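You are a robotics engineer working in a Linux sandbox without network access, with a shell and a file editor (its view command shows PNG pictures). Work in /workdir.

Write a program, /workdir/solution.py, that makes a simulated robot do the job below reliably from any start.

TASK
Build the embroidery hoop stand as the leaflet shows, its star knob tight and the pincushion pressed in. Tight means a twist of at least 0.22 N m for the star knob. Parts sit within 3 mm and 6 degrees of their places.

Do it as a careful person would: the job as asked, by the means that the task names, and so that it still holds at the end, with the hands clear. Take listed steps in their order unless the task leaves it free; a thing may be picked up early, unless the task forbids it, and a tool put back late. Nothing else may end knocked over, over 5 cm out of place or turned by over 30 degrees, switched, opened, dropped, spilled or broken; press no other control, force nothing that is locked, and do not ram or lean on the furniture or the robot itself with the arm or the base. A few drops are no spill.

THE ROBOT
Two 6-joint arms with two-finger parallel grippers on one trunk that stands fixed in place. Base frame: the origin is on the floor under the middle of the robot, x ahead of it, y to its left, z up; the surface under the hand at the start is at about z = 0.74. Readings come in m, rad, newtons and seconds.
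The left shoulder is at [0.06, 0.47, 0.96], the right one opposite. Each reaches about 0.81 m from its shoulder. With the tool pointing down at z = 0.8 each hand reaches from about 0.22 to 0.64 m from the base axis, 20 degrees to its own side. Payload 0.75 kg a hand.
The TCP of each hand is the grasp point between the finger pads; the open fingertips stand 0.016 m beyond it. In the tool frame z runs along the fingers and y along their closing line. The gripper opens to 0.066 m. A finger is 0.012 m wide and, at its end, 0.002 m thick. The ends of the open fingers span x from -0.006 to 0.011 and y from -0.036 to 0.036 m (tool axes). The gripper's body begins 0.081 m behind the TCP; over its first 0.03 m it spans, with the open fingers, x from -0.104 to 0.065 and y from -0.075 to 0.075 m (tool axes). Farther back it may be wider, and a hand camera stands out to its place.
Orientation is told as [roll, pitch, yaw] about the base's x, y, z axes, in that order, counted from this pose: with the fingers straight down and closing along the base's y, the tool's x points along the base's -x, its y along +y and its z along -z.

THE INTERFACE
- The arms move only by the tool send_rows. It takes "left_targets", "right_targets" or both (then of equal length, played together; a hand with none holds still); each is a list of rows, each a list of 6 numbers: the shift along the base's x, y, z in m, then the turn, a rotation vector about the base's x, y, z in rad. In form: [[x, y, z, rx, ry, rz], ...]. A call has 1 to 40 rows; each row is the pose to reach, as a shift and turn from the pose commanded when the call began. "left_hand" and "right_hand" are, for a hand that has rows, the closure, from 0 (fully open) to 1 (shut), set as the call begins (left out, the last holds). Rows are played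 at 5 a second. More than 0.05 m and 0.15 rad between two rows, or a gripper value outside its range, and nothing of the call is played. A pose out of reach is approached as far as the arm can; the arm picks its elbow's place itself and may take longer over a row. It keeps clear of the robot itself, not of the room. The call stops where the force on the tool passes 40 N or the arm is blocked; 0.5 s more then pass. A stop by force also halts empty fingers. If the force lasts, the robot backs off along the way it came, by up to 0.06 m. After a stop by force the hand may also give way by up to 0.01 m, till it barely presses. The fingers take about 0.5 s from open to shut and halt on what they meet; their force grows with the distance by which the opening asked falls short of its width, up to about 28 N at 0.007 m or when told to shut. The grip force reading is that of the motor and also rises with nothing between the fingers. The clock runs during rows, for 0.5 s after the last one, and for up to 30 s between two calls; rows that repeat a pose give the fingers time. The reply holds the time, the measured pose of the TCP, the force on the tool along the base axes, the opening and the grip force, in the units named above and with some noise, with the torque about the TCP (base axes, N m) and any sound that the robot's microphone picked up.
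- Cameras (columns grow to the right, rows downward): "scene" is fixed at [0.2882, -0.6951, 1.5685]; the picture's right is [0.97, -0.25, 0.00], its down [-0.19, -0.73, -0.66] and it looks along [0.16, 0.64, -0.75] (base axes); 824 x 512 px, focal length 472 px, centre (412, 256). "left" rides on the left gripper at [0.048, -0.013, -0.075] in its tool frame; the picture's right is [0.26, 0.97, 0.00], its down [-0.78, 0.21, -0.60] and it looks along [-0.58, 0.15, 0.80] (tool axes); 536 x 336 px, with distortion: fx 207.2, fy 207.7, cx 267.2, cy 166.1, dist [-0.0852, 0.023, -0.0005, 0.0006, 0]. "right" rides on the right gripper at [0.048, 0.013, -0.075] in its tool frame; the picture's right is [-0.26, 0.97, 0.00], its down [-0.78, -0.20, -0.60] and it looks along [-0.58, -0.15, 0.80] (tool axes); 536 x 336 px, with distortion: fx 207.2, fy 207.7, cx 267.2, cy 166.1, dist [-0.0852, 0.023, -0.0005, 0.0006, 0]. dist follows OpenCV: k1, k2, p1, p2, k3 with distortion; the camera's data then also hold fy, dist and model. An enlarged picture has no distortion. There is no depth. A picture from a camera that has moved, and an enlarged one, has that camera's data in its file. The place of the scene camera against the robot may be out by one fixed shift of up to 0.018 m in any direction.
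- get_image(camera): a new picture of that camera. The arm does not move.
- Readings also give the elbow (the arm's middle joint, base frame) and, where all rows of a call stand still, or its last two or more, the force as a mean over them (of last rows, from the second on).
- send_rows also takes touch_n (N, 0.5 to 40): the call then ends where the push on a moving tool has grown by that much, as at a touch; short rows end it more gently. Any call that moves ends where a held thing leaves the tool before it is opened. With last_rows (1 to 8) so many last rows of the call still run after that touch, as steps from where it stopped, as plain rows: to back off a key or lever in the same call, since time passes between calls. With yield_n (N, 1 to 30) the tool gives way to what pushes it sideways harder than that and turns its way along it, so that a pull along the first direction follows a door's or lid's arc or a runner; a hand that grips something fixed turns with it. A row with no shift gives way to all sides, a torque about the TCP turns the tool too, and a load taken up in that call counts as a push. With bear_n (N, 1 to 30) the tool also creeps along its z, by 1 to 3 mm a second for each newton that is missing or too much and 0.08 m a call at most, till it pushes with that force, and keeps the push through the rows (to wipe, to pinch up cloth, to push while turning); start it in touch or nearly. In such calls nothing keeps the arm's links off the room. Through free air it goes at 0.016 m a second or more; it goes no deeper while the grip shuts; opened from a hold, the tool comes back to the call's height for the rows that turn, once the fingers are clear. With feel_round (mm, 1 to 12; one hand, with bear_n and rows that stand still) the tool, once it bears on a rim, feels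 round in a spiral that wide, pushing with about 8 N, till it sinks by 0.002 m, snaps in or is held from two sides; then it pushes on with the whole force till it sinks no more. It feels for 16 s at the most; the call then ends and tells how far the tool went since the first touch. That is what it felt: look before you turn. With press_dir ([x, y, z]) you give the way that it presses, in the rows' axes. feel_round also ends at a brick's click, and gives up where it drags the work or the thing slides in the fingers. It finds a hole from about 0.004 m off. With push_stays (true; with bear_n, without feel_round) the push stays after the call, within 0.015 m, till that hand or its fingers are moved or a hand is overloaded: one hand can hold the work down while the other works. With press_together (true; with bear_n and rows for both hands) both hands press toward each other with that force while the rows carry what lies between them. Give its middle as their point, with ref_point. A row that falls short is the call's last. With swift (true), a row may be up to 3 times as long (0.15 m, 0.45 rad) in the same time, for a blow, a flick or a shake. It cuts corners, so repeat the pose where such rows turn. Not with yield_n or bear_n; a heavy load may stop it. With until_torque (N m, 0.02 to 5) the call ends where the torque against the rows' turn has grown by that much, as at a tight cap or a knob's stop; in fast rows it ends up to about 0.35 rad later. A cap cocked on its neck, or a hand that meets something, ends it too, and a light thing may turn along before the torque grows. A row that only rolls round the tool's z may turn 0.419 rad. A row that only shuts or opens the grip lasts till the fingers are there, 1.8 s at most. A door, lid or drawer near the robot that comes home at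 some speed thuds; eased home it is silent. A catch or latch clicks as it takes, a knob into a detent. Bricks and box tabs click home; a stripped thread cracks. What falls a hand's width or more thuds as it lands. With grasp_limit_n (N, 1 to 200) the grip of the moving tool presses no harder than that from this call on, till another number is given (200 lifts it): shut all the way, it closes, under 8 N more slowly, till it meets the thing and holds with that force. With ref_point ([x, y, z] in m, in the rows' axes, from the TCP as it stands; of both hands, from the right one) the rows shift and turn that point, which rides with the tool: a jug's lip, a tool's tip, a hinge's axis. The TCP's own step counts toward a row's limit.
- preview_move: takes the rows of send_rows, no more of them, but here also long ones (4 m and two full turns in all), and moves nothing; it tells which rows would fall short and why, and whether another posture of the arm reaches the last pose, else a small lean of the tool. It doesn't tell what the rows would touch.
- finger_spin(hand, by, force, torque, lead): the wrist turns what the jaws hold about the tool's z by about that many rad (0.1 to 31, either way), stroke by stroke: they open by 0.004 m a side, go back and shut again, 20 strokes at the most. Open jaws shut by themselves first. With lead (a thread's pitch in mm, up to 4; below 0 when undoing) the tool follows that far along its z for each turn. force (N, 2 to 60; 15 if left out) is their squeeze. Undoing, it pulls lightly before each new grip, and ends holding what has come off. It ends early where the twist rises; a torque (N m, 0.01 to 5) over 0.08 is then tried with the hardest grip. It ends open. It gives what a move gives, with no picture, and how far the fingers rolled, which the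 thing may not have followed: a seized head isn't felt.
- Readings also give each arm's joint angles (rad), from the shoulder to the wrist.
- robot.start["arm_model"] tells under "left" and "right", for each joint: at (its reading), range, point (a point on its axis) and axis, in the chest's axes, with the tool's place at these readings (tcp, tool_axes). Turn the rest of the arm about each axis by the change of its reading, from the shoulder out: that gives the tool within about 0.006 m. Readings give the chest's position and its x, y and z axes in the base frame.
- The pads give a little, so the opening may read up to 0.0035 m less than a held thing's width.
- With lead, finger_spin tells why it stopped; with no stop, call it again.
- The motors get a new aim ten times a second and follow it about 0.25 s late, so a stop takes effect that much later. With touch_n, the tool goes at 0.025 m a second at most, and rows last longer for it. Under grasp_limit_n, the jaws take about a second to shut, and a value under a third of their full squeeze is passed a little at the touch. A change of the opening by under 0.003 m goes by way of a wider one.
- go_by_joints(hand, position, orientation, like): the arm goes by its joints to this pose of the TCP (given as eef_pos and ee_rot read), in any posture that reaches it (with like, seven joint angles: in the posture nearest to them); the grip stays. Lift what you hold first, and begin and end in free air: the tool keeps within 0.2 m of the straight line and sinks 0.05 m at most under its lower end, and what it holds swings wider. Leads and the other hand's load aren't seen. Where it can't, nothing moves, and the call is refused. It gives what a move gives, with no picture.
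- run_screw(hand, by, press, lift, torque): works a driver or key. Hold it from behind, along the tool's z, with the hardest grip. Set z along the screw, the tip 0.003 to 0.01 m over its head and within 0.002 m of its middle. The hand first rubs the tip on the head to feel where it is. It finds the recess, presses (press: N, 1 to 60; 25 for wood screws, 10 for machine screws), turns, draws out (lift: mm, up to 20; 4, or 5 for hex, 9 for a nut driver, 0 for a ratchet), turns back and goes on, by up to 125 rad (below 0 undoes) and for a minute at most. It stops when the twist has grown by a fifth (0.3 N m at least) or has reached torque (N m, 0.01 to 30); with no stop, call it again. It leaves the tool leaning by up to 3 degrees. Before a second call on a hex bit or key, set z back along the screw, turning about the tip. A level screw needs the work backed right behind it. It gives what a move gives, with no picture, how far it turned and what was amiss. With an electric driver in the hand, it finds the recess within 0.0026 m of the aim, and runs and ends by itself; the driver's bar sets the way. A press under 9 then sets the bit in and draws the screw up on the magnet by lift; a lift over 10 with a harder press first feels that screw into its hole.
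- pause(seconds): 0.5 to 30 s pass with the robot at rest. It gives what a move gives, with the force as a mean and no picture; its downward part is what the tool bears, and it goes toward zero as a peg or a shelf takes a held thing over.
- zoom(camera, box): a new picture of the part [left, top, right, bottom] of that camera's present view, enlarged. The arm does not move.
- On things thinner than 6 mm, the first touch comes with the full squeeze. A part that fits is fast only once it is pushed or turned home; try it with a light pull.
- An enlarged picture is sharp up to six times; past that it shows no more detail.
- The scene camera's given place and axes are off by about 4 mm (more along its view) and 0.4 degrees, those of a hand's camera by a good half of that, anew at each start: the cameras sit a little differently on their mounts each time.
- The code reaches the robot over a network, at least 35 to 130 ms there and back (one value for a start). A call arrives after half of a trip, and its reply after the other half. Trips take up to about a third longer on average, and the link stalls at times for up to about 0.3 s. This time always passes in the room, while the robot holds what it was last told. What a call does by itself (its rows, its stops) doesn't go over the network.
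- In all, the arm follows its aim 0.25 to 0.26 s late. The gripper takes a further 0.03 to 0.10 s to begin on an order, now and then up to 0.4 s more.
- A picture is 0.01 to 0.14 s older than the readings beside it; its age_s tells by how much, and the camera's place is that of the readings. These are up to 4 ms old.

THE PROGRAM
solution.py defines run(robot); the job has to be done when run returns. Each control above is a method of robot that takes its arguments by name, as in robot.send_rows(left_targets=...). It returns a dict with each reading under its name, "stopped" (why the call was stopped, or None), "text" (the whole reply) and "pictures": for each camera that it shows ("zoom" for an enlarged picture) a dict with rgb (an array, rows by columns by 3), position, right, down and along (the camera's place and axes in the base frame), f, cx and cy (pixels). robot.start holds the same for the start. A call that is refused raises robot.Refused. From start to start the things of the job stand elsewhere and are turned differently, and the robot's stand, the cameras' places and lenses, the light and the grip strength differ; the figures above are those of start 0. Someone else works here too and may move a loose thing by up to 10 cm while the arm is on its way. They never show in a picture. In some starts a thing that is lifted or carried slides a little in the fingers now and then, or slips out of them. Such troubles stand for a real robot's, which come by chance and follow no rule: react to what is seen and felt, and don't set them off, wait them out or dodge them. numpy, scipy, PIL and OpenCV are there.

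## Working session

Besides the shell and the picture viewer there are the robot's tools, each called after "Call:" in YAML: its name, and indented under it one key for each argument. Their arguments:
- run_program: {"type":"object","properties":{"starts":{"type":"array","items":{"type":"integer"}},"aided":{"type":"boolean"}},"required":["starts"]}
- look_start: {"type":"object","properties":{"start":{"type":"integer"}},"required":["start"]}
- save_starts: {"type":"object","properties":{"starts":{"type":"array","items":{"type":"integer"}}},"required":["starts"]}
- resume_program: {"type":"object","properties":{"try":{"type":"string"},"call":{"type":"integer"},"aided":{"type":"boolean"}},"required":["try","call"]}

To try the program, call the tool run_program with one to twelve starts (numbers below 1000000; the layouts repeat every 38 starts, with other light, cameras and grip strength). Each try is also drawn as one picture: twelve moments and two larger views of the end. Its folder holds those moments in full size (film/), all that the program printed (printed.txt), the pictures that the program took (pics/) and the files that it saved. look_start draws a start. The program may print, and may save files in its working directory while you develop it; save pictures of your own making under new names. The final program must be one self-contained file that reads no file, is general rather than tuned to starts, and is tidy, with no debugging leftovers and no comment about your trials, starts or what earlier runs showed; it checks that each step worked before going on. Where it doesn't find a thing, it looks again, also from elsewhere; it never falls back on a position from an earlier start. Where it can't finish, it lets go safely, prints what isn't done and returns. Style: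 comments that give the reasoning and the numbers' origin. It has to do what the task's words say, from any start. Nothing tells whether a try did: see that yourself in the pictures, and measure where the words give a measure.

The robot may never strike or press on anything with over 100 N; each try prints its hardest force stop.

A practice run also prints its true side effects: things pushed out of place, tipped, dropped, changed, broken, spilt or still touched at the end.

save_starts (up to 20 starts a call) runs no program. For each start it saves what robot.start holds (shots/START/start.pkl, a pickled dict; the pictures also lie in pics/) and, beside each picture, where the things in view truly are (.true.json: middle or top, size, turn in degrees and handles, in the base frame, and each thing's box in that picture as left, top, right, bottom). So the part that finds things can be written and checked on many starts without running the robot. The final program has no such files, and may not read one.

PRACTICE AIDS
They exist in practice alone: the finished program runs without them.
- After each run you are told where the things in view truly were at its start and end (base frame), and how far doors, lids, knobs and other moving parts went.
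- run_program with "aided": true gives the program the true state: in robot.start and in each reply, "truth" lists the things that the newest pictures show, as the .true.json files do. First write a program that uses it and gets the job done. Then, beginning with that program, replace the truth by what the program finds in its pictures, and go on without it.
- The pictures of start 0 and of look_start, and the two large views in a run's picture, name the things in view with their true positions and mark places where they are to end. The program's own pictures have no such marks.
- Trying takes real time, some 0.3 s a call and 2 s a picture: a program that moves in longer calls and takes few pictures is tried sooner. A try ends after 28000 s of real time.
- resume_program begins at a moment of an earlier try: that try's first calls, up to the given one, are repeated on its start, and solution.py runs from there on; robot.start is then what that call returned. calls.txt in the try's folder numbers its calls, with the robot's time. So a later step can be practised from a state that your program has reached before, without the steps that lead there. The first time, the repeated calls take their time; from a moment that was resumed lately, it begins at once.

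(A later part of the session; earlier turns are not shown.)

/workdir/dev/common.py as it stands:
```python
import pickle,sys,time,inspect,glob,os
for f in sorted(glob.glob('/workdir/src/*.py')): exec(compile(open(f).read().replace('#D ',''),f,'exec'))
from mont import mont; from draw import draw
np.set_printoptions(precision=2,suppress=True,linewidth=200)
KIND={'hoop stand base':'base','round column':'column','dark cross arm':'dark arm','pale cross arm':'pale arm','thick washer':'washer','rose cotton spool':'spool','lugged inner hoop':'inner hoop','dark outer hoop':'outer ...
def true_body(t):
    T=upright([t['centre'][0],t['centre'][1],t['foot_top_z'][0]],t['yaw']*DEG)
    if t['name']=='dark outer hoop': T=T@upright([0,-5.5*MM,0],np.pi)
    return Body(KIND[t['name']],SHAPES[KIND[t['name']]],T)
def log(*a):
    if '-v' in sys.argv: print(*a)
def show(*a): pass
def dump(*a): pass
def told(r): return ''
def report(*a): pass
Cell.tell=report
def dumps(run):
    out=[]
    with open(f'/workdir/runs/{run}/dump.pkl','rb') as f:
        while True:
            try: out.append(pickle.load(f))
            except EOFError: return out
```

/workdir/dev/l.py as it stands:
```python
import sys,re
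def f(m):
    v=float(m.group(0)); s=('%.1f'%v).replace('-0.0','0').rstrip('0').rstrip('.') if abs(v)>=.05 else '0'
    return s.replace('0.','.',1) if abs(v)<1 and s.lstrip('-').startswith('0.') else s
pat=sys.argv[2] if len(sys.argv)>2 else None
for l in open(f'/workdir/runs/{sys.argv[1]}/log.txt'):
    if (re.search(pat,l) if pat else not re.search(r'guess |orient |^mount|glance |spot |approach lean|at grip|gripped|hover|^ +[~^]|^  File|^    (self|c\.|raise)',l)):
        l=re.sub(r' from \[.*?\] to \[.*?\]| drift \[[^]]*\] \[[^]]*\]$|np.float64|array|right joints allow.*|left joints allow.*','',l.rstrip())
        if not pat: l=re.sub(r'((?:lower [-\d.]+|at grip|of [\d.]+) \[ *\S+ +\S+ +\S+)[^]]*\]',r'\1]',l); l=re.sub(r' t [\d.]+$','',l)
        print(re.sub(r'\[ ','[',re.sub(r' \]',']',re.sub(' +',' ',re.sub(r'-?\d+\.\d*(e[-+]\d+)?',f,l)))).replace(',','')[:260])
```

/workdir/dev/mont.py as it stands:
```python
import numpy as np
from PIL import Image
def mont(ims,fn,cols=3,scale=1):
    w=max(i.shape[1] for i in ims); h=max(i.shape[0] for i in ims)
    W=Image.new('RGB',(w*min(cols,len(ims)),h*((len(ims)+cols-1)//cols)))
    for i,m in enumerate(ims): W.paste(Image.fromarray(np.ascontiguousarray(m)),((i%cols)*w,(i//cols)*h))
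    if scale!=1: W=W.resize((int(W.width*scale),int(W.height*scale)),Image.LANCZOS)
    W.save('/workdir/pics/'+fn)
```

```bash
cd /workdir && grep -m1 "torque grew" runs/020_start0/log.txt | sed 's/.*stopped in/stopped in/'; for s in 6 2; do echo "--- $s"; python dev/l.py 020_start$s . | sed -n '/== tighten/,/== carry leg/p' | grep -E 'twist False|stopped|==|watch|tq [2-9][0-9]' | sed 's/ twist//; s/None//; s/stopped in.*/STOP/' | cut -c1-120; done; cd dev; python - <<'E'
from top import *
import common
for run in ('020_start0','020_start6'):
    D=[d for d in common.dumps(run) if d[0]=='sent']
    last=max(i for i,d in enumerate(D) if 'until_torque' in d[8])
    for d in D[last-1:last+4]: print(run,'cmd',(d[2]*1000).round(),'q',(d[3]*1000).round(),d[6],bool(d[7]))
E
for s in 0 1 2 4 6 19; do python l.py 020_start$s . | sed -n '/== press/,/== carry/p' | grep -E 'push|pulled|watch|base' | tr '\n' ' '; echo; done; cd ..; for s in 0 1 2 4 6 18 19; do echo "--- $s"; python dev/l.py 020_start$s | sed '/==/,$d' | cut -c1-200; done
```

```text
stopped in row 8 (left hand): the torque grew by the amount asked; the commanded pose is now the measured one t 748.5
--- 6
== tighten .4 .2 left call 369 t 711.6
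 False q6 -2660 -> 2740 lead 0 tq 13 F [-1.3 -.4 8.9] [.5 1.5 -.7] w 35.8  t 744.6
 False q6 -2746 -> 2739 lead 0 tq 15 F [8.8 -8.8 10.6] [.8 1 -1] w 36.5  t 771.2
 True q6 -2746 -> -2294 lead 0 tq -14 F [-6.6 6.7 -.3] [.1 -1.4 -1.2] w 36.2 STOP
 True q6 -1960 -> -1940 lead 6 tq 20 F [1.1 -1.6 10.5] [-.8 -1.4 -1.6] w 35.8  t 806.1
v51 watch WIDE off [.1 0 4.4 1.1 -1.1 0] sup [.7 .7 .7 .8] slid 1
== tighten .4 .2 left call 436 t 833.5
 True q6 -2656 -> -1866 lead 0 tq -11 F [-6.2 6.2 .1] [.7 1.3 -.2] w 35.6 STOP
v53 watch WIDE off [-.3 .3 4.1 1.8 -.1 0] sup [.7 .7 .8 .7] slid .7
== tighten .4 .2 left call 491 t 903.6
 False q6 -2657 -> 2736 lead 0 tq 22 F [-2.6 3.1 6.8] [1 .9 .8] w 35.9  t 934.1
 False q6 -2747 -> 2744 lead 0 tq 13 F [-2.6 3.2 6.3] [.8 1 -1] w 36.6  t 958.3
 False q6 -2749 -> 2738 lead 0 tq 8 F [-4.3 5.1 6.2] [2.3 .6 -1.6] w 35.9  t 983.2
 False q6 -2749 -> 2741 lead 0 tq 13 F [7.2 -7.9 10.3] [4.5 0 -2.5] w 36.3  t 1009
 True q6 -2749 -> 1321 lead 0 tq -34 F [-4.8 5.2 .2] [4.2 5 -4.1] w 36 STOP
 True q6 1321 -> 1324 lead 17 tq 50 F [-7.1 6.4 6.9] [4.3 5 -4.2] w 35.7  t 1035.5
v55 watch WIDE off [-.5 1.2 -1.3 2.9 0 0] sup [.7 .7 .7 .7] slid 2
== carry leg cost 3.1 right tilt 50 gates call 538 t 1044.7
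--- 2
== tighten .4 .3 right call 293 t 647.1
 True q6 -2810 -> -1708 lead 0 tq -11 F [-1.9 0 .2] [1.2 -4.8 1.2] w 35.6 STOP
v47 watch WIDE off [.5 -.3 6.1 .9 0 0] sup [.6 .7 .7 .8] slid 1.7
== tighten .4 .2 right call 348 t 728.9
 True q6 -2811 -> -2584 lead 0 tq -11 F [.3 1.1 .6] [.4 -1 1] w 36.9 STOP
v49 watch WIDE off [.5 -1.1 5.9 -2.4 -.4 0] sup [.6 .6 .7 .7] slid 1.7
== tighten .4 .3 right call 402 t 807
 False q6 -2816 -> 2738 lead 0 tq 13 F [2.4 1.2 7.6] [-1.6 -.8 .8] w 37.1  t 840.1
 True q6 -2752 -> -1521 lead 0 tq -12 F [-1.5 -.7 .4] [-2.1 -3 .1] w 35.9 STOP
v51 watch WIDE off [.4 -.8 4.6 -.7 -1.4 0] sup [.6 .7 .7 .8] slid 1.7
== carry leg cost .5 right tilt 20 gates call 468 t 927.7
020_start0 cmd [-815.  977.  906.   12. 1271.  137.] q [-815.  976.  899.    7. 1260.  122.] [-0.39, 0.05, 0.19] False
020_start0 cmd [-815.  977.  906.   12. 1271. 2750.] q [-822.  971.  912.    9. 1267. 2159.] [-0.02, 0.17, -0.44] True
020_start0 cmd [-822.  948.  902.    9. 1267. 2159.] q [-822.  971.  912.    9. 1267. 2151.] [-0.22, -0.17, 0.22] False
020_start0 cmd [-822.  948.  902.    9. 1267. 2151.] q [-822.  971.  912.    9. 1267. 2155.] [-0.11, -0.09, -0.03] False
020_start0 cmd [-822.  910.  850.    9. 1358. 2155.] q [-821.  936.  853.   10. 1359. 2155.] [-0.01, 0.03, 0.02] False
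020_start6 cmd [-788. 1062.  733.   -7. 1333.  138.] q [-785. 1058.  736.  -10. 1341.  125.] [-0.07, 0.23, 0.33] False
020_start6 cmd [-788. 1062.  733.   -7. 1333. 2750.] q [-781. 1060.  732.   -8. 1339. 1321.] [-0.12, -0.03, -0.34] True
020_start6 cmd [-781. 1062.  739.   -7. 1339. 1341.] q [-780. 1061.  731.   -9. 1340. 1324.] [-0.18, -0.29, 0.5] False
020_start6 cmd [-780. 1037.  721.   -9. 1340. 1324.] q [-780. 1061.  731.   -9. 1340. 1328.] [0.13, 0.2, 0.05] False
020_start6 cmd [-780. 1037.  721.   -9. 1340. 1328.] q [-780. 1061.  731.   -9. 1338. 1328.] [0.04, 0.15, 0.03] False
 push 12 [-5 -5.8 9.9] None [462.5 -64.2 787.1]  pulled [-.3 -.6 1.2] [7.5 8.9 -3.8] v17 watch WIDE off [.7 .2 -.1 .7 -1.8 0] sup [.5 .8 .7 .7] slid 1.9  base .6 1.8 
 push 12 [-1.1 -.8 8.8] None [435.9 -151.7 789.9]  pulled [-.6 -.3 1.4] [2.7 1.7 -4] v14 watch WIDE off [1.6 -.3 .3 -.1 -2.3 0] sup [.6 .7 .8 .7] slid 1.1  base .6 .4 
 push 12 [1.5 1.1 11.5] None [389.1 -172.4 787.7]  pulled [-1.3 -.9 2.1] [2.2 1.6 -7.1] v16 watch WIDE off [1.6 -1.1 .5 -3.2 -3.2 .1] sup [.6 .7 .8 .8] slid 1.5  base .8 1.3 
 push 12 [1.7 2.7 10.5] None [341.9 -44.1 787.8]  pulled [-.6 -1 2.5] [4.7 5.3 -5.3] v14 watch WIDE off [.4 -1 -.2 -3 -.6 0] sup [.6 .8 .7 .8] slid 1.3  base 1.4 1.2 
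 push 12 [2.8 3.2 12.2] None [435.8 -46.3 788.3]  pulled [-1.1 -.7 1.1] [2.1 3.8 -4.2] v20 watch WIDE off [.7 0 .2 .1 -1.1 0] sup [.5 .8 .7 .8] slid 1.6  base .4 0 
 push 12 [-1.3 -2.2 11.1] None [499.6 -33.5 785.3]  pulled [-1.4 -1.2 2.3] [2.4 1.7 -4] v16 watch WIDE off [-1.1 -.2 .2 -.9 2.7 0] sup [.5 .8 .7 .8] slid 1  base .5 .6 
--- 0
21:08:09
calibrated left {0: 8}
calibrated right {0: 8}
brink [302 10] views 24 missing [] t 72.6 21:14:02
STOCK pincushion .8 [0 0 1] tilt 18/0
 look_for pincushion [.4 -.5 .8] .1 5 (([400.8 -464.8 761.7]) (.8) (2.1))
 look_for pale arm [.4 .4 .8] .1 5 (([377.3 391.1 757]) (.7) (25.5))
v2slide [-.1 0 0 0 0 .5] cost 9.6 reach [.6 .7] ['dark arm']
--- 1
21:08:51
calibrated left {0: 8}
calibrated right {0: 8}
brink [284 -5] views 25 missing [] t 112 21:15:23
STOCK pale arm .8 [0 0 0] tilt 9/0
slide [-.1 0 0 0 0 .5] cost 6 reach [.6 .6] []
--- 2
21:09:32
calibrated left {0: 7}
calibrated right {0: 8}
brink [334 -10] views 24 missing [] t 111 21:15:44
STOCK
slide [-.1 0 0 0 0 .5] cost 18.9 reach [.7 .6] ['knob' 'column']
--- 4
21:08:51
calibrated left {0: 7}
calibrated right {0: 8}
brink [282 0] views 21 missing [] t 71.5 21:15:12
STOCK dark arm .8 [0 0 0] tilt 2/0
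slide [-.1 0 0 0 0 0] cost 6 reach [.7 .6] []
--- 6
21:08:51
calibrated left {0: 8}
calibrated right {0: 8}
brink [288 5] views 28 missing [] t 86.1 21:15:32
STOCK column .5 [-69 -374 5] tilt 76/0
 look_for column [.3 -.3 .8] .1 5 None
 look_for column [.3 -.3 .8] .2 5 None
 look_for column [.4 -.4 .8] .2 5 None
 look_for column [.4 -.1 .8] .2 5 (([330.2 57.2 758.3]) (.8) (.4))
 look_for column [.3 .1 .8] .1 5 (([330.4 57.1 757.8]) (.8) (.3))
 look_for washer [.3 -.1 .8] 0 5 (([336.1  -150.2 752.6]) (.7) (48.5))
v6slide [-.1 0 0 0 0 .2] cost 6.4 reach [.6 .7] []
--- 18
21:08:09
calibrated left {0: 5 3: 6 6: 7}
calibrated right {0: 8}
brink [282 0] views 21 missing [] t 70.6 21:14:02
STOCK
slide [0 0 0 0 0 0] cost 7.6 reach [.7 .6] []
--- 19
21:08:51
calibrated left {0: 7}
calibrated right {0: 8}
brink [300 5] views 21 missing [] t 75.2 21:15:21
STOCK knob .8 [1 -2 -2] tilt 2/0; column .6 [0 -1 0] tilt 1/0; leg .6 [0 -1 0] tilt 0/0
 look_for column [.3 -.1 .8] .1 5 (([323 -107 757.8]) (.8) (.5))
 look_for leg [.4 -.1 .8] .1 5 (([440.3 -125.8 790.3]) (.7) (.1))
v2slide [-.1 0 0 0 0 0] cost 2.3 reach [.6 .6] []
```

```bash
cd /workdir
python dev/l.py 020_start18 . | sed -n '/== drag/,/FAILED pincushion/p' | grep -vE 'guess|orient|approach lean|hover' | sed 's/ t [0-9.]*$//' | cut -c1-170 | head -90
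```

```text
== drag .5 right tilt 20
v1 glance base [80 161.5] drift [.3 .3 -.2 0 .1 0] moved [-.5 -.6 0 0 0 .2]
 at grip [.4 -.2 3.1 -.1 -.4 .2] open 40 room 11.8
 at grip [.3 -.3 .3 -.2 -.1 -.1] open 40 room 11.8
 gripped 17.7 of 18 [.1 -.7 .4 -.3 -.1 0]
 dragged [-2.9 6 0 0 0 .8] [2.4 4 -.5]
 dragged [-3.5 1.9 0 0 0 1] [1.2 4.6 .2]
 dragged [-1.7 .1 0 0 0 .9] [2.1 3.2 -.3]
v2 glance base [79 143.7] drift [.1 .6 -.1 0 .1 0] moved [.3 -.5 0 0 0 .1]
== carry spool cost 1.8 right tilt 40 gates call 57
v3 glance spool [70.9 94.9] drift [-.9 3.5 -3.1 .6 1.7 0] moved [.7 -1.9 .1 -.1 -.2 -.3]
 at grip [0 1.2 .9 .4 .1 -.1] open 48 room 17.5
 gripped 25.6 of 25.5 [-.2 1.3 .9 .5 .1 -.3]
 spot 1.5 [0 .2 .1]
v4 watch WIDE off [-.6 .5 74.5 -.6 .6 0] sup [.7 .7 .8 .8] slid 1
v5 watch off [1.5 -3.1 33.8 -1.6 -.3 0] sup [.6 .7 .8 .8] slid .8
 peck 30 [-.8 .1 26.8] F [3.4 3.6 .1] w 25.6
v6 watch off [-.6 .4 26.8 -.6 .4 0] sup [.6 .7 .8 .9] slid .6
 sink 0 [-.4 -.9 19.9] F [-9.2 -7.5 .5] w 25.6
 sink 0 [-.4 -.7 12.7] F [-1.7 -.7 1.6] w 25.6
 sink wriggle [-.1 -1.4 9.8] F [5 2.9 -1.5] w 25.6
 sink 0 [-.5 -1.7 .7] F [-6.5 -5.4 .7] w 25.6
v7 watch off [-.1 2.4 .7 1.9 -.1 0] sup [.6 .6 .9 .7] slid 1
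== carry spool cost 1.8 right tilt 40 gates call 84
v8 glance spool [63.7 115.6] drift [.8 0 -.3 0 -.1 0] moved [-1.1 0 .5 -.7 -.2 1.8]
 at grip [-.4 -.1 2.6 -.2 -.5 .6] open 48 room 15.9
 at grip [-.8 -.3 2.3 -.2 -.2 .3] open 48 room 15.9
 at grip [-.1 .1 1.1 0 -.4 .3] open 48 room 15.9
 gripped 25.4 of 25.5 [.2 -.2 1 -.1 -.5 .3]
 spot 1.1 [0 .2 .1]
v9 watch WIDE off [.3 1.3 77.7 1.2 -.6 0] sup [.6 .6 .8 .8] slid .9
v10 watch off [-.1 -.6 34.8 -1.7 .5 0] sup [.7 .5 .8 .8] slid .7
 peck 30 [-.5 -1.2 25.7] F [-6.2 -4.1 .5] w 24.9
v11 watch off [-.5 -.7 25.4 .8 -.3 0] sup [.7 .5 .8 .7] slid .3
 sink 0 [-.6 -.6 20.2] F [-4.1 -2.5 1.4] w 24.8
 sink wriggle [-.9 -1.3 16.7] F [2.4 2.1 -.8] w 24.8
 sink 0 [-1 -1.6 9.2] F [-7.7 -5.2 -1.2] w 24.8
 sink 0 [-.5 -1.6 2.5] F [-6.8 -5.8 1.4] w 24.8
v12 watch off [.2 .2 .2 .8 -.1 0] sup [.6 .6 .8 .7] slid 1.6
== carry pincushion cost .7 right tilt 20 gates call 112
v13 glance pincushion [78.6 48.9] drift [-.8 .1 -1.9 0 .1 0] moved [1.1 -.2 .1 0 0 .4]
 at grip [.4 -.2 1.7 -.1 -.2 .2] open 62 room 5.6
 at grip [-.4 .2 -.3 0 .2 -.1] open 62 room 5.6
 gripped 38.5 of 39.5 [-.5 .2 0 0 .3 0]
 spot 2.4 [-.1 .2 .1]
v14 watch WIDE off [-3.1 4.8 90.9 2.5 -4.7 0] sup [.5 .8 .6 .8] slid 2.7
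v15 watch off [-.6 -1.9 16.6 -3.6 4 0] sup [.6 .7 .4 .8] slid 1.7
 peck 9.3 [1.8 -.4 9.3] F [-6.2 -5.9 -.1] w 38.5
 wriggle [.8 .1 6.4] F [4.8 4.4 .1] w 38.5
v16 watch off [1.3 -.9 5.2 0 .2 0] sup [.5 .7 .6 0] slid 1.5
 sink 0 [1.9 -1.1 1.9] F [4.3 4.5 1.4] w 38.3
v17 watch off [.3 -3.1 .6 -4.8 .9 0] sup [.5 .7 .6 .8] slid 1
== carry pincushion cost 1.1 right tilt 20 gates call 138
v18 glance pincushion [79.4 48.6] drift [0 .7 -.4 .1 0 0] moved [0 -1.3 .8 1.4 -.1 -.1]
 at grip [.4 .6 3 .3 -.3 .2] open 62 room 7
 at grip [.4 .3 -.5 .2 -.3 0] open 62 room 7
 gripped 38.5 of 39.5 [-.4 -.5 -.7 0 0 0]
 spot 2.1 [-.1 .2 .1]
v19 ground lost True ((.3) (126.7))
TROUBLE the base is not where it was
 look_for base [.5 0 .8] .2 5 (([452.9  -50.8 795.2]) (.7) (4.5))
v20== carry pincushion cost .6 right tilt 20 gates call 170
 spot 2.5 [0 .2 .1]
v21 watch WIDE off [1.5 -.3 86.3 -4.2 -9.8 0] sup [.6 .6 .4 .7] slid 1.8
v22 watch off [2.4 8.1 16.3 19.7 -3.2 0] sup [.4 .7 .4 .9] slid .9
TROUBLE the right arm does not reach there
== carry pincushion cost .6 right tilt 20 call 180
 down [-1 2.2 3.5] F [-10.4 -12.8 .3] w 38.7
slide [0 0 0 0 0 0] cost 3.3 reach [.7 .5] []
== carry pincushion cost .6 right tilt 20 gates call 184
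v23 glance pincushion [5.2 3.6] drift [1.6 1.1 -.1 .1 -.1 0] moved [-3 -2 0 0 0 -1.6]
TROUBLE the pincushion is not where it was
 look_for pincushion [.4 0 .8] .1 5 None
v24FAILED pincushion Lost('out of dev time')
```

```bash
cd /workdir && cat dev/v.py; python dev/v.py 020_start18 7 15 16 17
```

```text
import sys,numpy as np
from PIL import Image
from mont import mont
ims=[]
for a in sys.argv[1:]:
    if '_' in a: run=a
    else: ims.append(np.array(Image.open(f'/workdir/runs/{run}/v{int(a):03d}.jpg')))
mont(ims,'a.png',1 if ims[0].shape[1]>600 else 2)
```

View /workdir/pics/a.png

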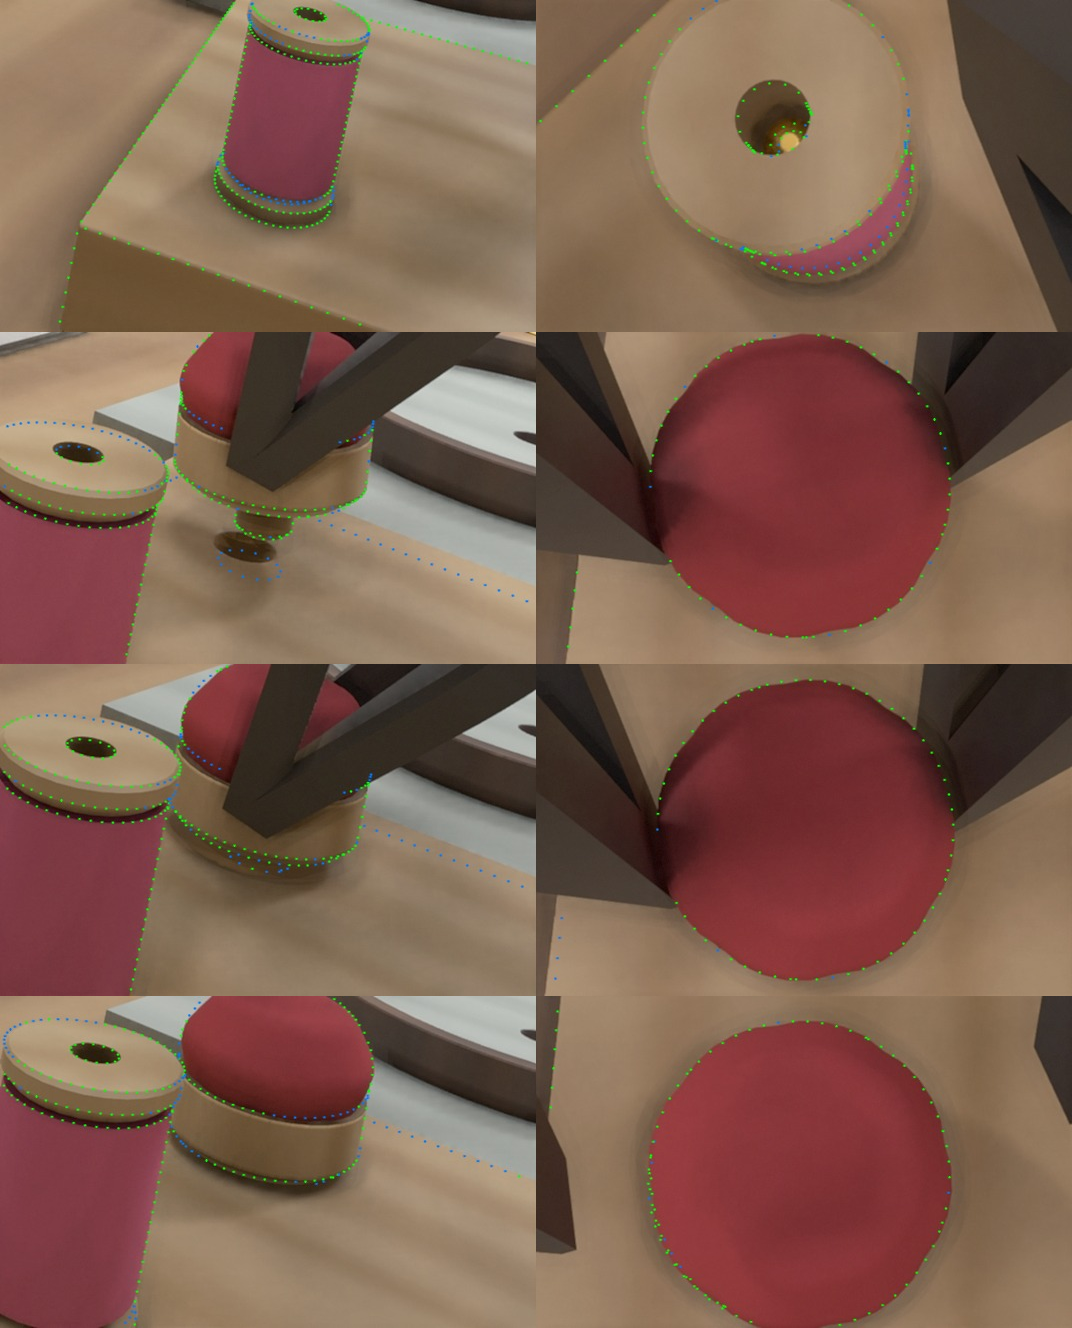

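```bash
cd /workdir && python dev/v.py 020_start18 4 14; grep -E "^v(4|9|14|15|21) |orient left|mount" runs/020_start18/log.txt | sed 's/  */ /g; s/\[ /[/g' | awk 'NR==1|| /^v/ || NR>24' | cut -c1-200; for s in 0 1 2 4 6 19; do grep WIDE runs/020_start$s/log.txt | sed 's/.*drift//' | tr -d '[]' | awk '{printf "%.0f/%.0f ", sqrt($1*$1+$2*$2+$3*$3), sqrt($4*$4+$5*$5+$6*$6)}'; echo; done
```

```text
mount [-2.37 0.9 3.14 -0.07 -0. 0.1 ] [0.82 288.33]
 orient left 0.64 104 [1.25 -2.45 -5.04 -0.16 0.31 -0.16] [3.19 2.22 2.84 0.52 0.56 0.45]
 orient left 0.78 78 [-4.65 12.4 -0.06 -0.97 -1.21 0.08] [8.04 7.11 4.53 1.81 1.7 0.8 ]
 orient left 0.77 137 [6.1 -9.45 -2.24 1.53 0.71 0.21] [5.98 2.9 3.12 0.73 0.79 0.42]
 orient left 0.76 141 [-2.39 -8.25 3.95 0.97 -0.03 0.13] [6.54 5.8 4.2 1.13 0.86 0.59]
 orient left 0.69 79 [-1.05 2.01 0.8 -0. -0.04 0.13] [1.49 1.82 2.08 0.48 0.43 0.39]
 orient left 0.69 120 [-0.58 3.48 2.68 -0.48 0.09 -0.13] [1.63 1.8 2.17 0.46 0.48 0.38]
 orient left 0.63 125 [-0.34 -3.33 1.28 -0.08 0.34 0.18] [1.61 1.85 1.47 0.42 0.42 0.37]
 orient left 0.64 105 [2.16 -3.75 -5.52 -0.26 0.13 -0.03] [2. 1.55 1.78 0.42 0.46 0.37]
 orient left 0.77 137 [7.86 -5.7 -1.61 1.11 -0.07 0.3 ] [2.23 1.88 1.73 0.44 0.45 0.39]
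 orient left 0.63 125 [-0.58 -3.21 1.15 -0.11 0.26 0.18] [1.59 1.8 1.44 0.41 0.41 0.37]
mount [-0.05 0.13 -5.16 -0.04 -0.02 0.09] [0.83 258.85]
v4 watch WIDE off [-0.64 0.48 74.46 -0.56 0.57 0. ] sup [0.65 0.74 0.79 0.85] slid 1.0 drift [-0.92 0.04 -2.87] [-0.28 -0.23 -1.62]
v9 watch WIDE off [0.28 1.29 77.65 1.24 -0.57 -0. ] sup [0.64 0.62 0.78 0.81] slid 0.9 drift [1.06 1.23 -0.27] [0.47 -0.5 -1.18]
v14 watch WIDE off [-3.08 4.8 90.92 2.47 -4.66 -0. ] sup [0.51 0.83 0.57 0.75] slid 2.7 drift [-2.44 0.29 -4.97] [-0.56 1.67 0.9 ]
v15 watch off [-0.59 -1.94 16.55 -3.6 3.97 0. ] sup [0.61 0.74 0.44 0.84] slid 1.7 drift [-2.17 -1.01 -5.49] [-0.31 2.82 1.29]
 orient left 0.58 111 [-3.87 -1.16 -3.69 0.45 0.04 0.58] [2.07 1.87 1.62 0.52 0.42 0.46]
 orient left 0.66 295 [-0.65 -5.56 -3.52 0.49 -0.27 -0.05] [1.49 1.35 1.46 0.39 0.39 0.4 ]
 orient left 0.71 203 [0.32 0.86 -1.13 -0.42 -0.16 0.02] [1.35 1.36 1.34 0.38 0.38 0.37]
 orient left 0.71 299 [0.19 -2.54 -0.31 0.12 -0. -0.02] [1.32 1.29 1.39 0.37 0.37 0.36]
v21 watch WIDE off [1.47 -0.27 86.3 -4.19 -9.82 0. ] sup [0.61 0.59 0.43 0.69] slid 1.8 drift [-0.92 -0.02 -2.95] [-0.56 -0.76 -5.35]
 orient left 0.52 150 [-1.15 0.89 -1.03 -0.18 0.32 0.28] [1.41 1.39 1.32 0.39 0.38 0.38]
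 orient left 0.52 149 [-0.67 0.7 -0.68 -0.14 0.13 0.2 ] [1.33 1.31 1.28 0.37 0.37 0.37]
v26 orient left 0.54 142 [-0.77 2.55 0.5 0.03 0.03 0.08] [1.3 1.27 1.26 0.37 0.37 0.37]
v27 orient left 0.54 184 [-1.11 -2.29 -2.34 0.11 -0.31 -0.13] [1.31 1.27 1.27 0.37 0.37 0.36]
 orient left 0.68 274 [1.16 3.3 0.57 0.1 0.06 -0.09] [1.4 1.33 1.31 0.37 0.38 0.36]
 orient left 0.67 307 [-1.08 0.78 -0.58 0.34 0.14 -0.26] [1.34 1.27 1.42 0.36 0.38 0.36]
 orient left 0.77 194 [1.02 -5.33 -2.63 1.03 -0.55 -0.1 ] [1.41 1.46 1.29 0.4 0.38 0.36]
v29 orient left 0.62 186 [-1.17 -3.7 -0.14 0.42 -0.23 0.21] [1.29 1.3 1.31 0.36 0.36 0.36]
 orient left 0.67 201 [0.31 1.39 0.41 -0.15 -0.26 -0.06] [1.26 1.28 1.31 0.36 0.36 0.36]
 orient left 0.48 96 [-1.1 0.16 -2.16 -0.51 0.26 0.16] [1.25 1.23 1.24 0.36 0.36 0.36]
 orient left 0.61 238 [0.59 -2.06 -0.06 0.29 0. 0.07] [1.27 1.25 1.26 0.36 0.37 0.36]
 orient left 0.64 168 [0.92 1.85 -1.45 -0.43 -0.21 -0.22] [1.24 1.23 1.24 0.36 0.36 0.35]
 orient left 0.67 287 [0.91 -0.95 0.3 0.1 0.16 0.05] [1.24 1.24 1.25 0.36 0.36 0.35]
v41 orient left 0.54 109 [-1.18 -1.53 -0.27 -0.16 -0.23 0.12] [1.24 1.23 1.23 0.36 0.36 0.36]
 orient left 0.63 249 [0.71 -2.25 -0.1 0.25 0.01 0.12] [1.25 1.24 1.24 0.36 0.36 0.36]
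 orient left 0.64 168 [0.64 1.77 -1.54 -0.44 -0.14 -0.26] [1.23 1.23 1.23 0.36 0.36 0.35]
 orient left 0.67 291 [1.08 -0.86 0.48 0.09 0.16 -0. ] [1.23 1.23 1.24 0.36 0.36 0.35]
v42 orient left 0.53 111 [-1.74 -0.91 -0.69 -0.1 0. 0.18] [1.24 1.23 1.23 0.36 0.36 0.36]
 orient left 0.64 255 [0.63 -2.16 -0.01 0.27 -0. 0.11] [1.24 1.23 1.24 0.36 0.36 0.36]
 orient left 0.63 164 [1.3 2.12 -1.36 -0.42 -0.08 -0.25] [1.23 1.22 1.23 0.35 0.36 0.35]
 orient left 0.65 272 [0.93 -0.82 0.41 -0.14 0.14 -0.04] [1.23 1.23 1.23 0.35 0.36 0.35]
v43 orient left 0.52 117 [1.52 -0.31 1.19 0.23 0.12 -0.35] [1.24 1.23 1.22 0.36 0.36 0.35]
 orient left 0.64 242 [0.26 -2.35 -1.05 0.27 -0.18 0.3 ] [1.26 1.24 1.28 0.36 0.36 0.36]
 orient left 0.55 123 [-0.38 0.61 1.2 -0.07 0.2 -0.07] [1.22 1.23 1.23 0.36 0.35 0.35]
 orient left 0.51 108 [0.8 0.74 0.92 0.06 0.07 -0.12] [1.23 1.23 1.22 0.35 0.35 0.35]
v44 orient left 0.53 111 [-2.01 -1.04 -0.11 -0. -0.05 0.14] [1.23 1.22 1.23 0.36 0.36 0.35]
 orient left 0.63 251 [0.28 -0.74 0.2 0.44 0.11 0.27] [1.23 1.22 1.22 0.35 0.36 0.36]
 orient left 0.64 165 [1.19 2.06 -1.4 -0.39 -0.08 -0.27] [1.22 1.22 1.22 0.35 0.35 0.35]
 orient left 0.66 277 [0.78 -0.18 0.34 0.06 0.17 0.02] [1.22 1.22 1.22 0.35 0.35 0.35]
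v45 orient left 0.72 168 [-0.31 -1. 0.66 0.21 -0.01 0.05] [1.22 1.24 1.24 0.35 0.35 0.35]
1/2 2/1 2/1 1/1 1/1 2/1 2/2 1/2 1/1 2/1 1/1 1/1 3/1 1/1 
4/3 2/3 4/2 3/3 1/1 
3/2 5/3 6/3 3/1 2/2 1/1 4/3 2/1 5/3 5/3 5/2 5/2 5/1 5/1 4/2 3/3 2/3 
1/2 3/3 2/1 4/2 3/1 1/2 2/2 2/1 2/1 2/1 2/2 2/2 1/1 2/1 1/2 2/1 1/3 
0/2 1/0 1/1 1/0 0/2 2/1 1/1 1/1 0/0 1/0 1/1 2/1 
2/1 2/0 5/1 2/2 1/1 1/2 1/1 2/1 2/1 2/0 2/1 0/1 
```

View /workdir/pics/a.png

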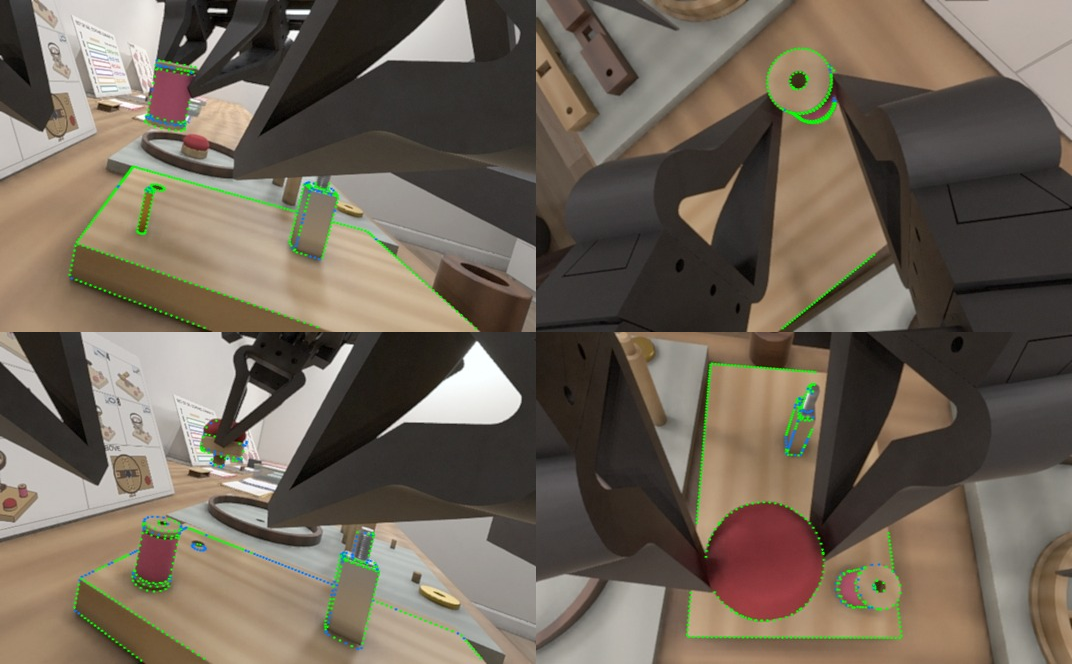

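```bash
cd /workdir && F="guess|orient|approach lean|hover|spot"; echo ---1; python dev/l.py 020_start1 . | grep -vE "$F" | sed -n '/== carry dark/,$p' | sed -n '/glance pale/,$p' | cut -c1-150 | head -12; echo ---19;  python dev/l.py 020_start19 . | grep -vE "$F" | sed -n '/== tighten/,/== carry leg/p' | cut -c1-150; echo ---6;  python dev/l.py 020_start6 . | grep -vE "guess|orient|hover|spot" | sed -n '/== carry leg/,$p' | sed 's/ t [0-9.]*$//' | cut -c1-120 | head -44; python dev/v.py 020_start1 29 30 020_start19 47 | head -1
```

```text
---1
v27 glance pale arm [82.2 124.9] drift [1.5 -2 -.3 -.1 -1 0] moved [-1.5 1.7 .2 -.1 5.3 .1]
 at grip [2.8 -3 7 -.8 -.3 0] open 0 room 7.5
 at grip [2.9 -3.2 7 -.7 -.1 -.1] open 0 room 7.5
 at grip [2.6 -3.3 6.9 -.3 .4 .2] open 0 room 7.5
TROUBLE the fingers do not get round the pale arm t 492.7
 look_for pale arm [.3 .2 .8] .1 5 (([303.7 174.7 746.8]) (.8) (.2))
v28v29 glance pale arm [78 85.2] drift [-.1 .5 -.3 .3 0 0] moved [.1 -.8 0 -.1 0 .4]
 at grip [3.6 -4.7 8 -.7 -.7 .1] open 0 room 7.1
 at grip [3.9 -3.4 7.9 0 -.3 -.3] open 0 room 7.1
 at grip [3 -3 8 -.4 -.1 0] open 0 room 7.1
TROUBLE the fingers do not get round the pale arm t 568.7
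 look_for pale arm [.3 .2 .8] .1 5 (([303.8 173.8 746.8]) (.8) (.1))
---19
== tighten .4 .2 left call 300 t 634.2
v47 glance knob [54.7 270.1] drift [-.2 .3 -.1 -.3 -.1 0] moved [.4 -.6 0 .1 0 -.2]
TROUBLE the base is not where it was t 648.4
 look_for base [.4 0 .8] .2 5 (([427.6 13.6 786.9]) (.5) (.5))
 look_for base [.4 0 .8] .3 5 (([427.5  13.2 787]) (.5) (1))
 look_for base [.4 0 .8] .2 5 (([427.6 13.5 787]) (.5) (.5))
 look_for base [.4 .1 .8] .2 5 (([427.9 14 786.8]) (.5) (.2))
 look_for base [.4 0 .8] .2 5 (([427.6 13.5 787.1]) (.5) (.4))
 look_for base [.4 -.1 .8] .2 5 (([428.1 14.2  786.9]) (.5) (.3))
 look_for base [.4 0 .8] .2 5 (([427.6 13.4 787.1]) (.5) (.4))
 look_for base [.6 .1 .8] .2 5 (([428  13.6 787.2]) (.5) (0))
FAILED knob tight Lost('out of dev time')
== carry leg cost 1 right tilt 30 gates call 451 t 1042
---6
== carry leg cost 3.1 right tilt 50 gates call 538
v56 glance leg [79.8 80.4] drift [0 0 .8 0 .2 0] moved [0 -.1 0 0 -.1 .3]
 approach lean .5 after 0
 at grip [-.7 -1.1 3.4 -.4 .6 -.7] open 36 room 14.3
 approach lean .6 after 0
 at grip [-1.8 -1.6 1.2 -.4 1.1 -.9] open 36 room 14.3
 approach lean .8 after 0
 at grip [-.6 -.2 2.9 -.3 .7 -.5] open 36 room 14.3
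 gripped 12.3 of 14 [-1.5 -1.2 3.1 -.2 1.1 -.9]
v57 watch WIDE off [.6 -.9 40.8 -.4 0 0] sup [.7 .7 .7 .6] slid 1.1
v58 watch off [1 -3.7 16.9 -.8 -.4 0] sup [.8 .7 .7 0] slid 1
 approach lean .3 after 0
 peck 11 [.1 -3.5 9.2] F [-2.2 -2 -.9] w 12.3
 wriggle [-.6 -2.5 9.6] F [1.5 1.5 .2] w 12.3
v59 watch off [-.8 -1.5 9.5 .1 0 0] sup [.8 .7 .7 0] slid .3
 approach lean .6 after 0
 peck 11 [-.6 -3.1 9.5] F [-1.9 -.4 -.2] w 12.3
 wriggle [-.6 -2.9 8.4] F [5.9 5.4 -.6] w 12.3
v60 watch off [-.2 -1.6 8.8 .6 -.3 0] sup [.8 .7 .7 0] slid .3
 approach lean .3 after 1
 peck 11 [.2 -2.3 9.4] F [5.4 4.8 -.5] w 12.3
 wriggle [.2 -2.5 9.8] F [-.5 -2.4 -.5] w 12.3
v61 watch off [.1 -2.2 9.9 -.3 -.3 0] sup [.8 .6 .7 0] slid .1
 approach lean .4 after 0
 peck 11 [-.1 -2.8 10.8] F [-3.2 -2.5 .6] w 12.3
 wriggle [-.3 -2.1 8.6] F [9.8 8.6 -1] w 12.3
v62 watch off [-.4 -.6 9 .6 -.5 0] sup [.8 .7 .7 0] slid .4
 approach lean .5 after 1
 peck 11 [-.3 -2.5 10.7] F [-5.7 -4.5 -.6] w 12.3
 wriggle [-.8 -1.6 8.3] F [9.5 9.6 -1.8] w 12.3
v63 watch off [-.6 0 8.7 .7 -.9 0] sup [.8 .7 .7 0] slid .5
 sink 0 [-.7 -.5 3.5] F [3 3.7 -1.6] w 12.3
 sink wriggle [-.7 -.7 1] F [6.9 6.6 -1.4] w 12.3
v64 watch off [-.4 .1 .2 -.3 -.3 0] sup [.8 .6 .7 .7] slid .6
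== carry leg cost 3 right tilt 50 gates call 586
v65 glance leg [70.5 64.1] drift [-.1 .2 .6 0 .1 0] moved [.3 -.5 0 0 0 -.6]
 approach lean .7 after 2
 at grip [1.2 2.3 3.6 1.7 -.8 .2] open 36 room 20
 approach lean .6 after 1
 at grip [.1 2.1 3.5 1.6 -.3 .2] open 36 room 20
 approach lean .7 after 2
 at grip [1.6 3.4 4.4 2 -.7 .3] open 36 room 20
TROUBLE the fingers do not get round the leg
FAILED legs Lost('out of dev time')
```

```bash
cd /workdir && F="guess|orient|approach lean|hover|spot|at grip"; for s in 2 4; do echo ---$s; python dev/l.py 020_start$s . | grep -vE "$F" | sed -n '/== carry leg cost 0/,$p' | sed 's/ t [0-9.]*$//; s/drift.*//' | cut -c1-110 ; done
```

```text
---2
== carry leg cost 0 right tilt 0 gates call 515
v62 glance leg [78.6 81.7] 
 gripped 12.8 of 14 [.8 .2 .6 .2 0 .2]
v63 watch WIDE off [-2.3 2 39.9 -.7 .1 0] sup [.6 .7 .7 .7] slid .6
v64 watch off [-.2 1.1 16.2 .6 -.1 0] sup [.7 .8 .6 .6] slid .6
 peck 11 [.3 -.3 7] F [1.5 2.8 .6] w 12.8
v65 watch off [-.4 -.3 7.4 .3 .2 0] sup [.7 .8 .5 .7] slid .4
 sink 0 [-1 -.8 -.4] F [2.7 5.2 -.3] w 12.8
v66 watch off [-.4 .1 -.5 .1 .3 0] sup [.7 .7 .7 .7] slid .3
== carry leg cost 0 right tilt 0 gates call 537
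v67 glance leg [77.2 78.4] 
 gripped 12.7 of 14 [1.4 .2 0 .1 -.4 .3]
v68 watch WIDE off [-1.4 0 41 -.8 .3 0] sup [.7 .6 .7 .6] slid 2
v69 watch off [-.7 0 15.9 .2 .2 0] sup [.8 .8 .7 .8] slid .9
 peck 11 [.3 -.5 8.2] F [-1.3 -.9 1.5] w 12.7
v70 watch off [.9 -.2 9.1 -.7 0 0] sup [.7 .8 .5 .8] slid .3
 peck 11 [-.7 -.6 6.2] F [3 1.8 1.1] w 12.7
v71 watch off [.1 -.3 4.5 .3 .7 0] sup [.8 .9 .7 .9] slid .7
 sink 0 [-1.1 -1.1 -.8] F [-2.2 -2.9 -1.8] w 12.6
v72 watch off [-.1 -.7 -.5 -.3 -.4 0] sup [.8 .9 .7 .8] slid .4
== carry inner hoop cost 1.2 left tilt 30 gates call 562
v73 glance inner hoop [78.6 164.7] 
 gripped 5.7 of 7 [-.2 -.5 2.4 .2 .4 .8]
v74 watch WIDE off [-1.4 -1.1 20.8 1.1 0 -.9] sup [.6 .7 .6 .7] slid 1.1
v75 watch off [-.8 0 10.9 -.1 .5 .2] sup [.7 .7 .7 .7] slid .5
 peck 10 [.8 1.8 6.6] F [-5.3 7.4 .1] w 5.7
v76 watch off [.9 2.2 8.8 -1.4 1.2 .9] sup [.6 .7 .6 .6] slid .8
 peck 10 [.6 1.1 3.4] F [7.1 -9.6 -.3] w 5.7
v77 watch off [.5 .8 2.1 1.5 -1 -.2] sup [.7 .7 .7 .7] slid .8
v78 watch off [-.1 .3 .1 .4 0 -.2] sup [.7 .7 .6 .7] slid .3
== carry outer hoop cost 2.2 right tilt 10 gates call 591
v79 glance outer hoop [80.9 126.9] 
 gripped 5.3 of 6.2 [2.3 .2 4.2 .4 -.6 .3]
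v80 watch WIDE off [-.7 4.9 14.8 -.1 0 -.8] sup [.7 .7 .4 .7] slid 1.3
FAILED outer hoop Lost('out of dev time')
GAVE UP Lost('skip')
== carry outer hoop cost 3.4 right tilt 10 call 608
 down [.8 -.6 -1.8] F [-1.1 -.9 -1] w 5.3
END 1231.5 calls 615 pics 164 cpu 100 21:51:22
---4
== carry leg cost 0 right tilt 0 gates call 492
v62 glance leg [75.7 77.1] 
 gripped 12.5 of 14 [.6 -.3 -.1 -.1 .1 0]
v63 watch WIDE off [-1.1 1.4 41.8 .1 -.1 0] sup [.9 .7 .7 .7] slid .5
v64 watch off [-.7 -.3 18.7 -.8 -.1 0] sup [.8 .8 .7 .9] slid .4
 sink 16 [-.6 -1.9 15.1] F [-4.9 -4.7 -1] w 12.5
 peck 11 [-.4 -1.6 6.8] F [-6.3 -5.8 -3.1] w 12.5
v65 watch off [-.6 -.3 6.2 -.5 .1 0] sup [.9 .9 .7 .8] slid .4
 sink 0 [0 -1.2 -.1] F [.8 .1 -.1] w 12.5
v66 watch off [.1 -.6 -1 -.6 -.1 0] sup [.9 .7 .7 .8] slid .3
== carry leg cost 0 right tilt 0 gates call 514
v67 glance leg [76.2 78] 
 gripped 12.6 of 14 [.1 .6 1.4 .3 .1 .2]
v68 watch WIDE off [-1.1 .1 40.1 -1.1 .2 0] sup [.7 .6 .7 .7] slid .6
v69 watch off [-.9 -1 14.2 -.3 .1 0] sup [.8 .6 .5 .7] slid .3
 peck 11 [-.8 -.1 6.5] F [4.3 3.4 .5] w 12.6
v70 watch off [.2 .4 6.2 -.3 .3 0] sup [.8 .8 .6 .7] slid .3
 sink 0 [-.6 .1 .3] F [-3.8 -1.4 -1.8] w 12.6
v71 watch off [.2 .2 .3 -.5 -.2 0] sup [.8 .6 .6 .7] slid .6
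== carry inner hoop cost 2 left tilt 30 gates call 536
v72 glance inner hoop [75.5 270.7] 
 gripped 5.5 of 7 [.9 -2.4 2.7 -1.6 -.7 -.2]
v73 watch WIDE off [-4.4 5.2 15.1 -.4 -.4 -2.3] sup [.8 .8 .7 .7] slid .6
v74 watch off [-4.1 2.6 17.3 .1 .8 0] sup [.8 .8 .7 .7] slid 1.2
 peck 10 [-.8 .8 7] F [9.6 -11 3.1] w 5.2
v75 watch off [-1.1 .2 8.5 -1.1 1.1 .3] sup [.8 .8 .7 .6] slid .1
 peck 10 [-2.1 .9 9.6] F [4.1 -5.7 2.7] w 5.3
 wriggle [.3 .9 7.7] F [5.2 -6.8 1.8] w 5.3
v76 watch off [-1.8 .1 13.2 -4.1 3.5 -.7] sup [.8 .8 .7 .6] slid .4
 peck 10 [-.6 1.2 9.3] F [1.4 -1.2 1.6] w 5.3
 wriggle [-1.4 .8 8.4] F [2.8 -3.8 2] w 5.3
v77 watch off [-.4 1.7 6.9 .1 -.5 .3] sup [.8 .8 .7 .7] slid 1
 sink 0 [2.6 7 -.1] F [.9 -.3 -.5] w 6
v78 watch off [-.3 -.1 -.1 -.4 -.1 .2] sup [.8 .8 .7 .7] slid .1
== carry outer hoop cost .6 right tilt 0 gates call 577
v79 glance outer hoop [83.2 214.5] 
 gripped 5.3 of 6.2 [2 1.1 2.5 .3 -.6 .2]
v80 watch WIDE off [-1.3 -.3 24.1 -.7 -.2 1.2] sup [.8 .8 .7 .7] slid .6
v81 watch off [-2.2 -1 16 -.2 .3 -.1] sup [.7 .8 .7 .7] slid .2
 peck 14 [-.7 -1.4 7.6] F [-.3 -.8 -.6] w 5.2
v82 watch off [-.6 -.9 7.5 -.7 .4 .1] sup [.7 .7 .7 .8] slid .3
v83 watch off [-.4 -.6 .1 .2 .1 .2] sup [.8 .8 .7 .8] slid .2
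END 1158.1 calls 605 pics 169 cpu 97 21:52:08
```

```bash
cd /workdir && F="guess|orient|approach lean|hover|at grip"; python dev/l.py 020_start2 . | grep -vE "$F" | sed -n '/== carry leg/,/== carry leg cost 0/p' | sed 's/ t [0-9.]*$//; s/drift.*//' | cut -c1-110; python dev/v.py 020_start2 56 58 74 78
```

```text
== carry leg cost .5 right tilt 20 gates call 468
v52 glance leg [79.3 58.6] 
 gripped 12.2 of 14 [.3 .5 1 .1 0 -.2]
 spot 2.4 [-.2 .1 .1]
v53 watch WIDE off [.2 2.1 41.7 .5 -.5 0] sup [.7 .7 .6 .8] slid .1
v54 watch off [-1.1 -3.8 14.1 -.6 .5 0] sup [.8 .8 .6 .8] slid .7
 peck 11 [-.9 -.8 9.4] F [-4 -5 -.1] w 12.2
 wriggle [.1 -1.3 5.9] F [-3.6 -5 -1.9] w 12.2
v55 watch off [-.1 -.4 5.6 -.6 .6 0] sup [.8 .8 .6 .9] slid .8
 sink 0 [-.4 -.5 1.6] F [-8.3 -7.3 -.3] w 12.2
v56 watch off [.1 -.1 -.1 0 -.5 0] sup [.8 .8 .6 .8] slid .1
== carry leg cost .5 right tilt 20 gates call 493
v57 glance leg [77 53.1] 
 gripped 12.7 of 14 [.3 -.1 .5 .1 .1 .2]
 spot 2.2 [-.3 .2 .1]
v58 watch WIDE off [-.5 2.7 40.2 0 -.2 0] sup [.6 .7 .6 .8] slid .1
v59 watch off [.2 -.7 18 -.1 0 0] sup [.8 .8 .6 .8] slid .4
 peck 11 [-.7 -1.6 7.3] F [-3.4 -3.4 .6] w 12.7
v60 watch off [-.5 .3 7.2 -.3 .6 0] sup [.8 .8 .6 .7] slid .5
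 sink 0 [0 -.1 .6] F [3.2 3.4 .6] w 12.7
v61 watch off [.8 .3 -1.8 0 0 0] sup [.9 .5 .6 .7] slid .3
== carry leg cost 0 right tilt 0 gates call 515
== carry leg cost 0 right tilt 0 gates call 537
v67 glance leg [77.2 78.4] 
 gripped 12.7 of 14 [1.4 .2 0 .1 -.4 .3]
 spot 2.6 [-.2 .1 .1]
v68 watch WIDE off [-1.4 0 41 -.8 .3 0] sup [.7 .6 .7 .6] slid 2
v69 watch off [-.7 0 15.9 .2 .2 0] sup [.8 .8 .7 .8] slid .9
 peck 11 [.3 -.5 8.2] F [-1.3 -.9 1.5] w 12.7
v70 watch off [.9 -.2 9.1 -.7 0 0] sup [.7 .8 .5 .8] slid .3
 peck 11 [-.7 -.6 6.2] F [3 1.8 1.1] w 12.7
v71 watch off [.1 -.3 4.5 .3 .7 0] sup [.8 .9 .7 .9] slid .7
 sink 0 [-1.1 -1.1 -.8] F [-2.2 -2.9 -1.8] w 12.6
v72 watch off [-.1 -.7 -.5 -.3 -.4 0] sup [.8 .9 .7 .8] slid .4
== carry inner hoop cost 1.2 left tilt 30 gates call 562
v73 glance inner hoop [78.6 164.7] 
 gripped 5.7 of 7 [-.2 -.5 2.4 .2 .4 .8]
 spot 1.6 [-.2 -.1 .1]
v74 watch WIDE off [-1.4 -1.1 20.8 1.1 0 -.9] sup [.6 .7 .6 .7] slid 1.1
v75 watch off [-.8 0 10.9 -.1 .5 .2] sup [.7 .7 .7 .7] slid .5
 peck 10 [.8 1.8 6.6] F [-5.3 7.4 .1] w 5.7
v76 watch off [.9 2.2 8.8 -1.4 1.2 .9] sup [.6 .7 .6 .6] slid .8
 peck 10 [.6 1.1 3.4] F [7.1 -9.6 -.3] w 5.7
v77 watch off [.5 .8 2.1 1.5 -1 -.2] sup [.7 .7 .7 .7] slid .8
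v78 watch off [-.1 .3 .1 .4 0 -.2] sup [.7 .7 .6 .7] slid .3
== carry outer hoop cost 2.2 right tilt 10 gates call 591
v79 glance outer hoop [80.9 126.9] 
 gripped 5.3 of 6.2 [2.3 .2 4.2 .4 -.6 .3]
 spot 3.1 [0 .3 .1]
v80 watch WIDE off [-.7 4.9 14.8 -.1 0 -.8] sup [.7 .7 .4 .7] slid 1.3
FAILED outer hoop Lost('out of dev time')
GAVE UP Lost('skip')
== carry outer hoop cost 3.4 right tilt 10 call 608
 down [.8 -.6 -1.8] F [-1.1 -.9 -1] w 5.3
END 1231.5 calls 615 pics 164 cpu 100 21:51:22
```

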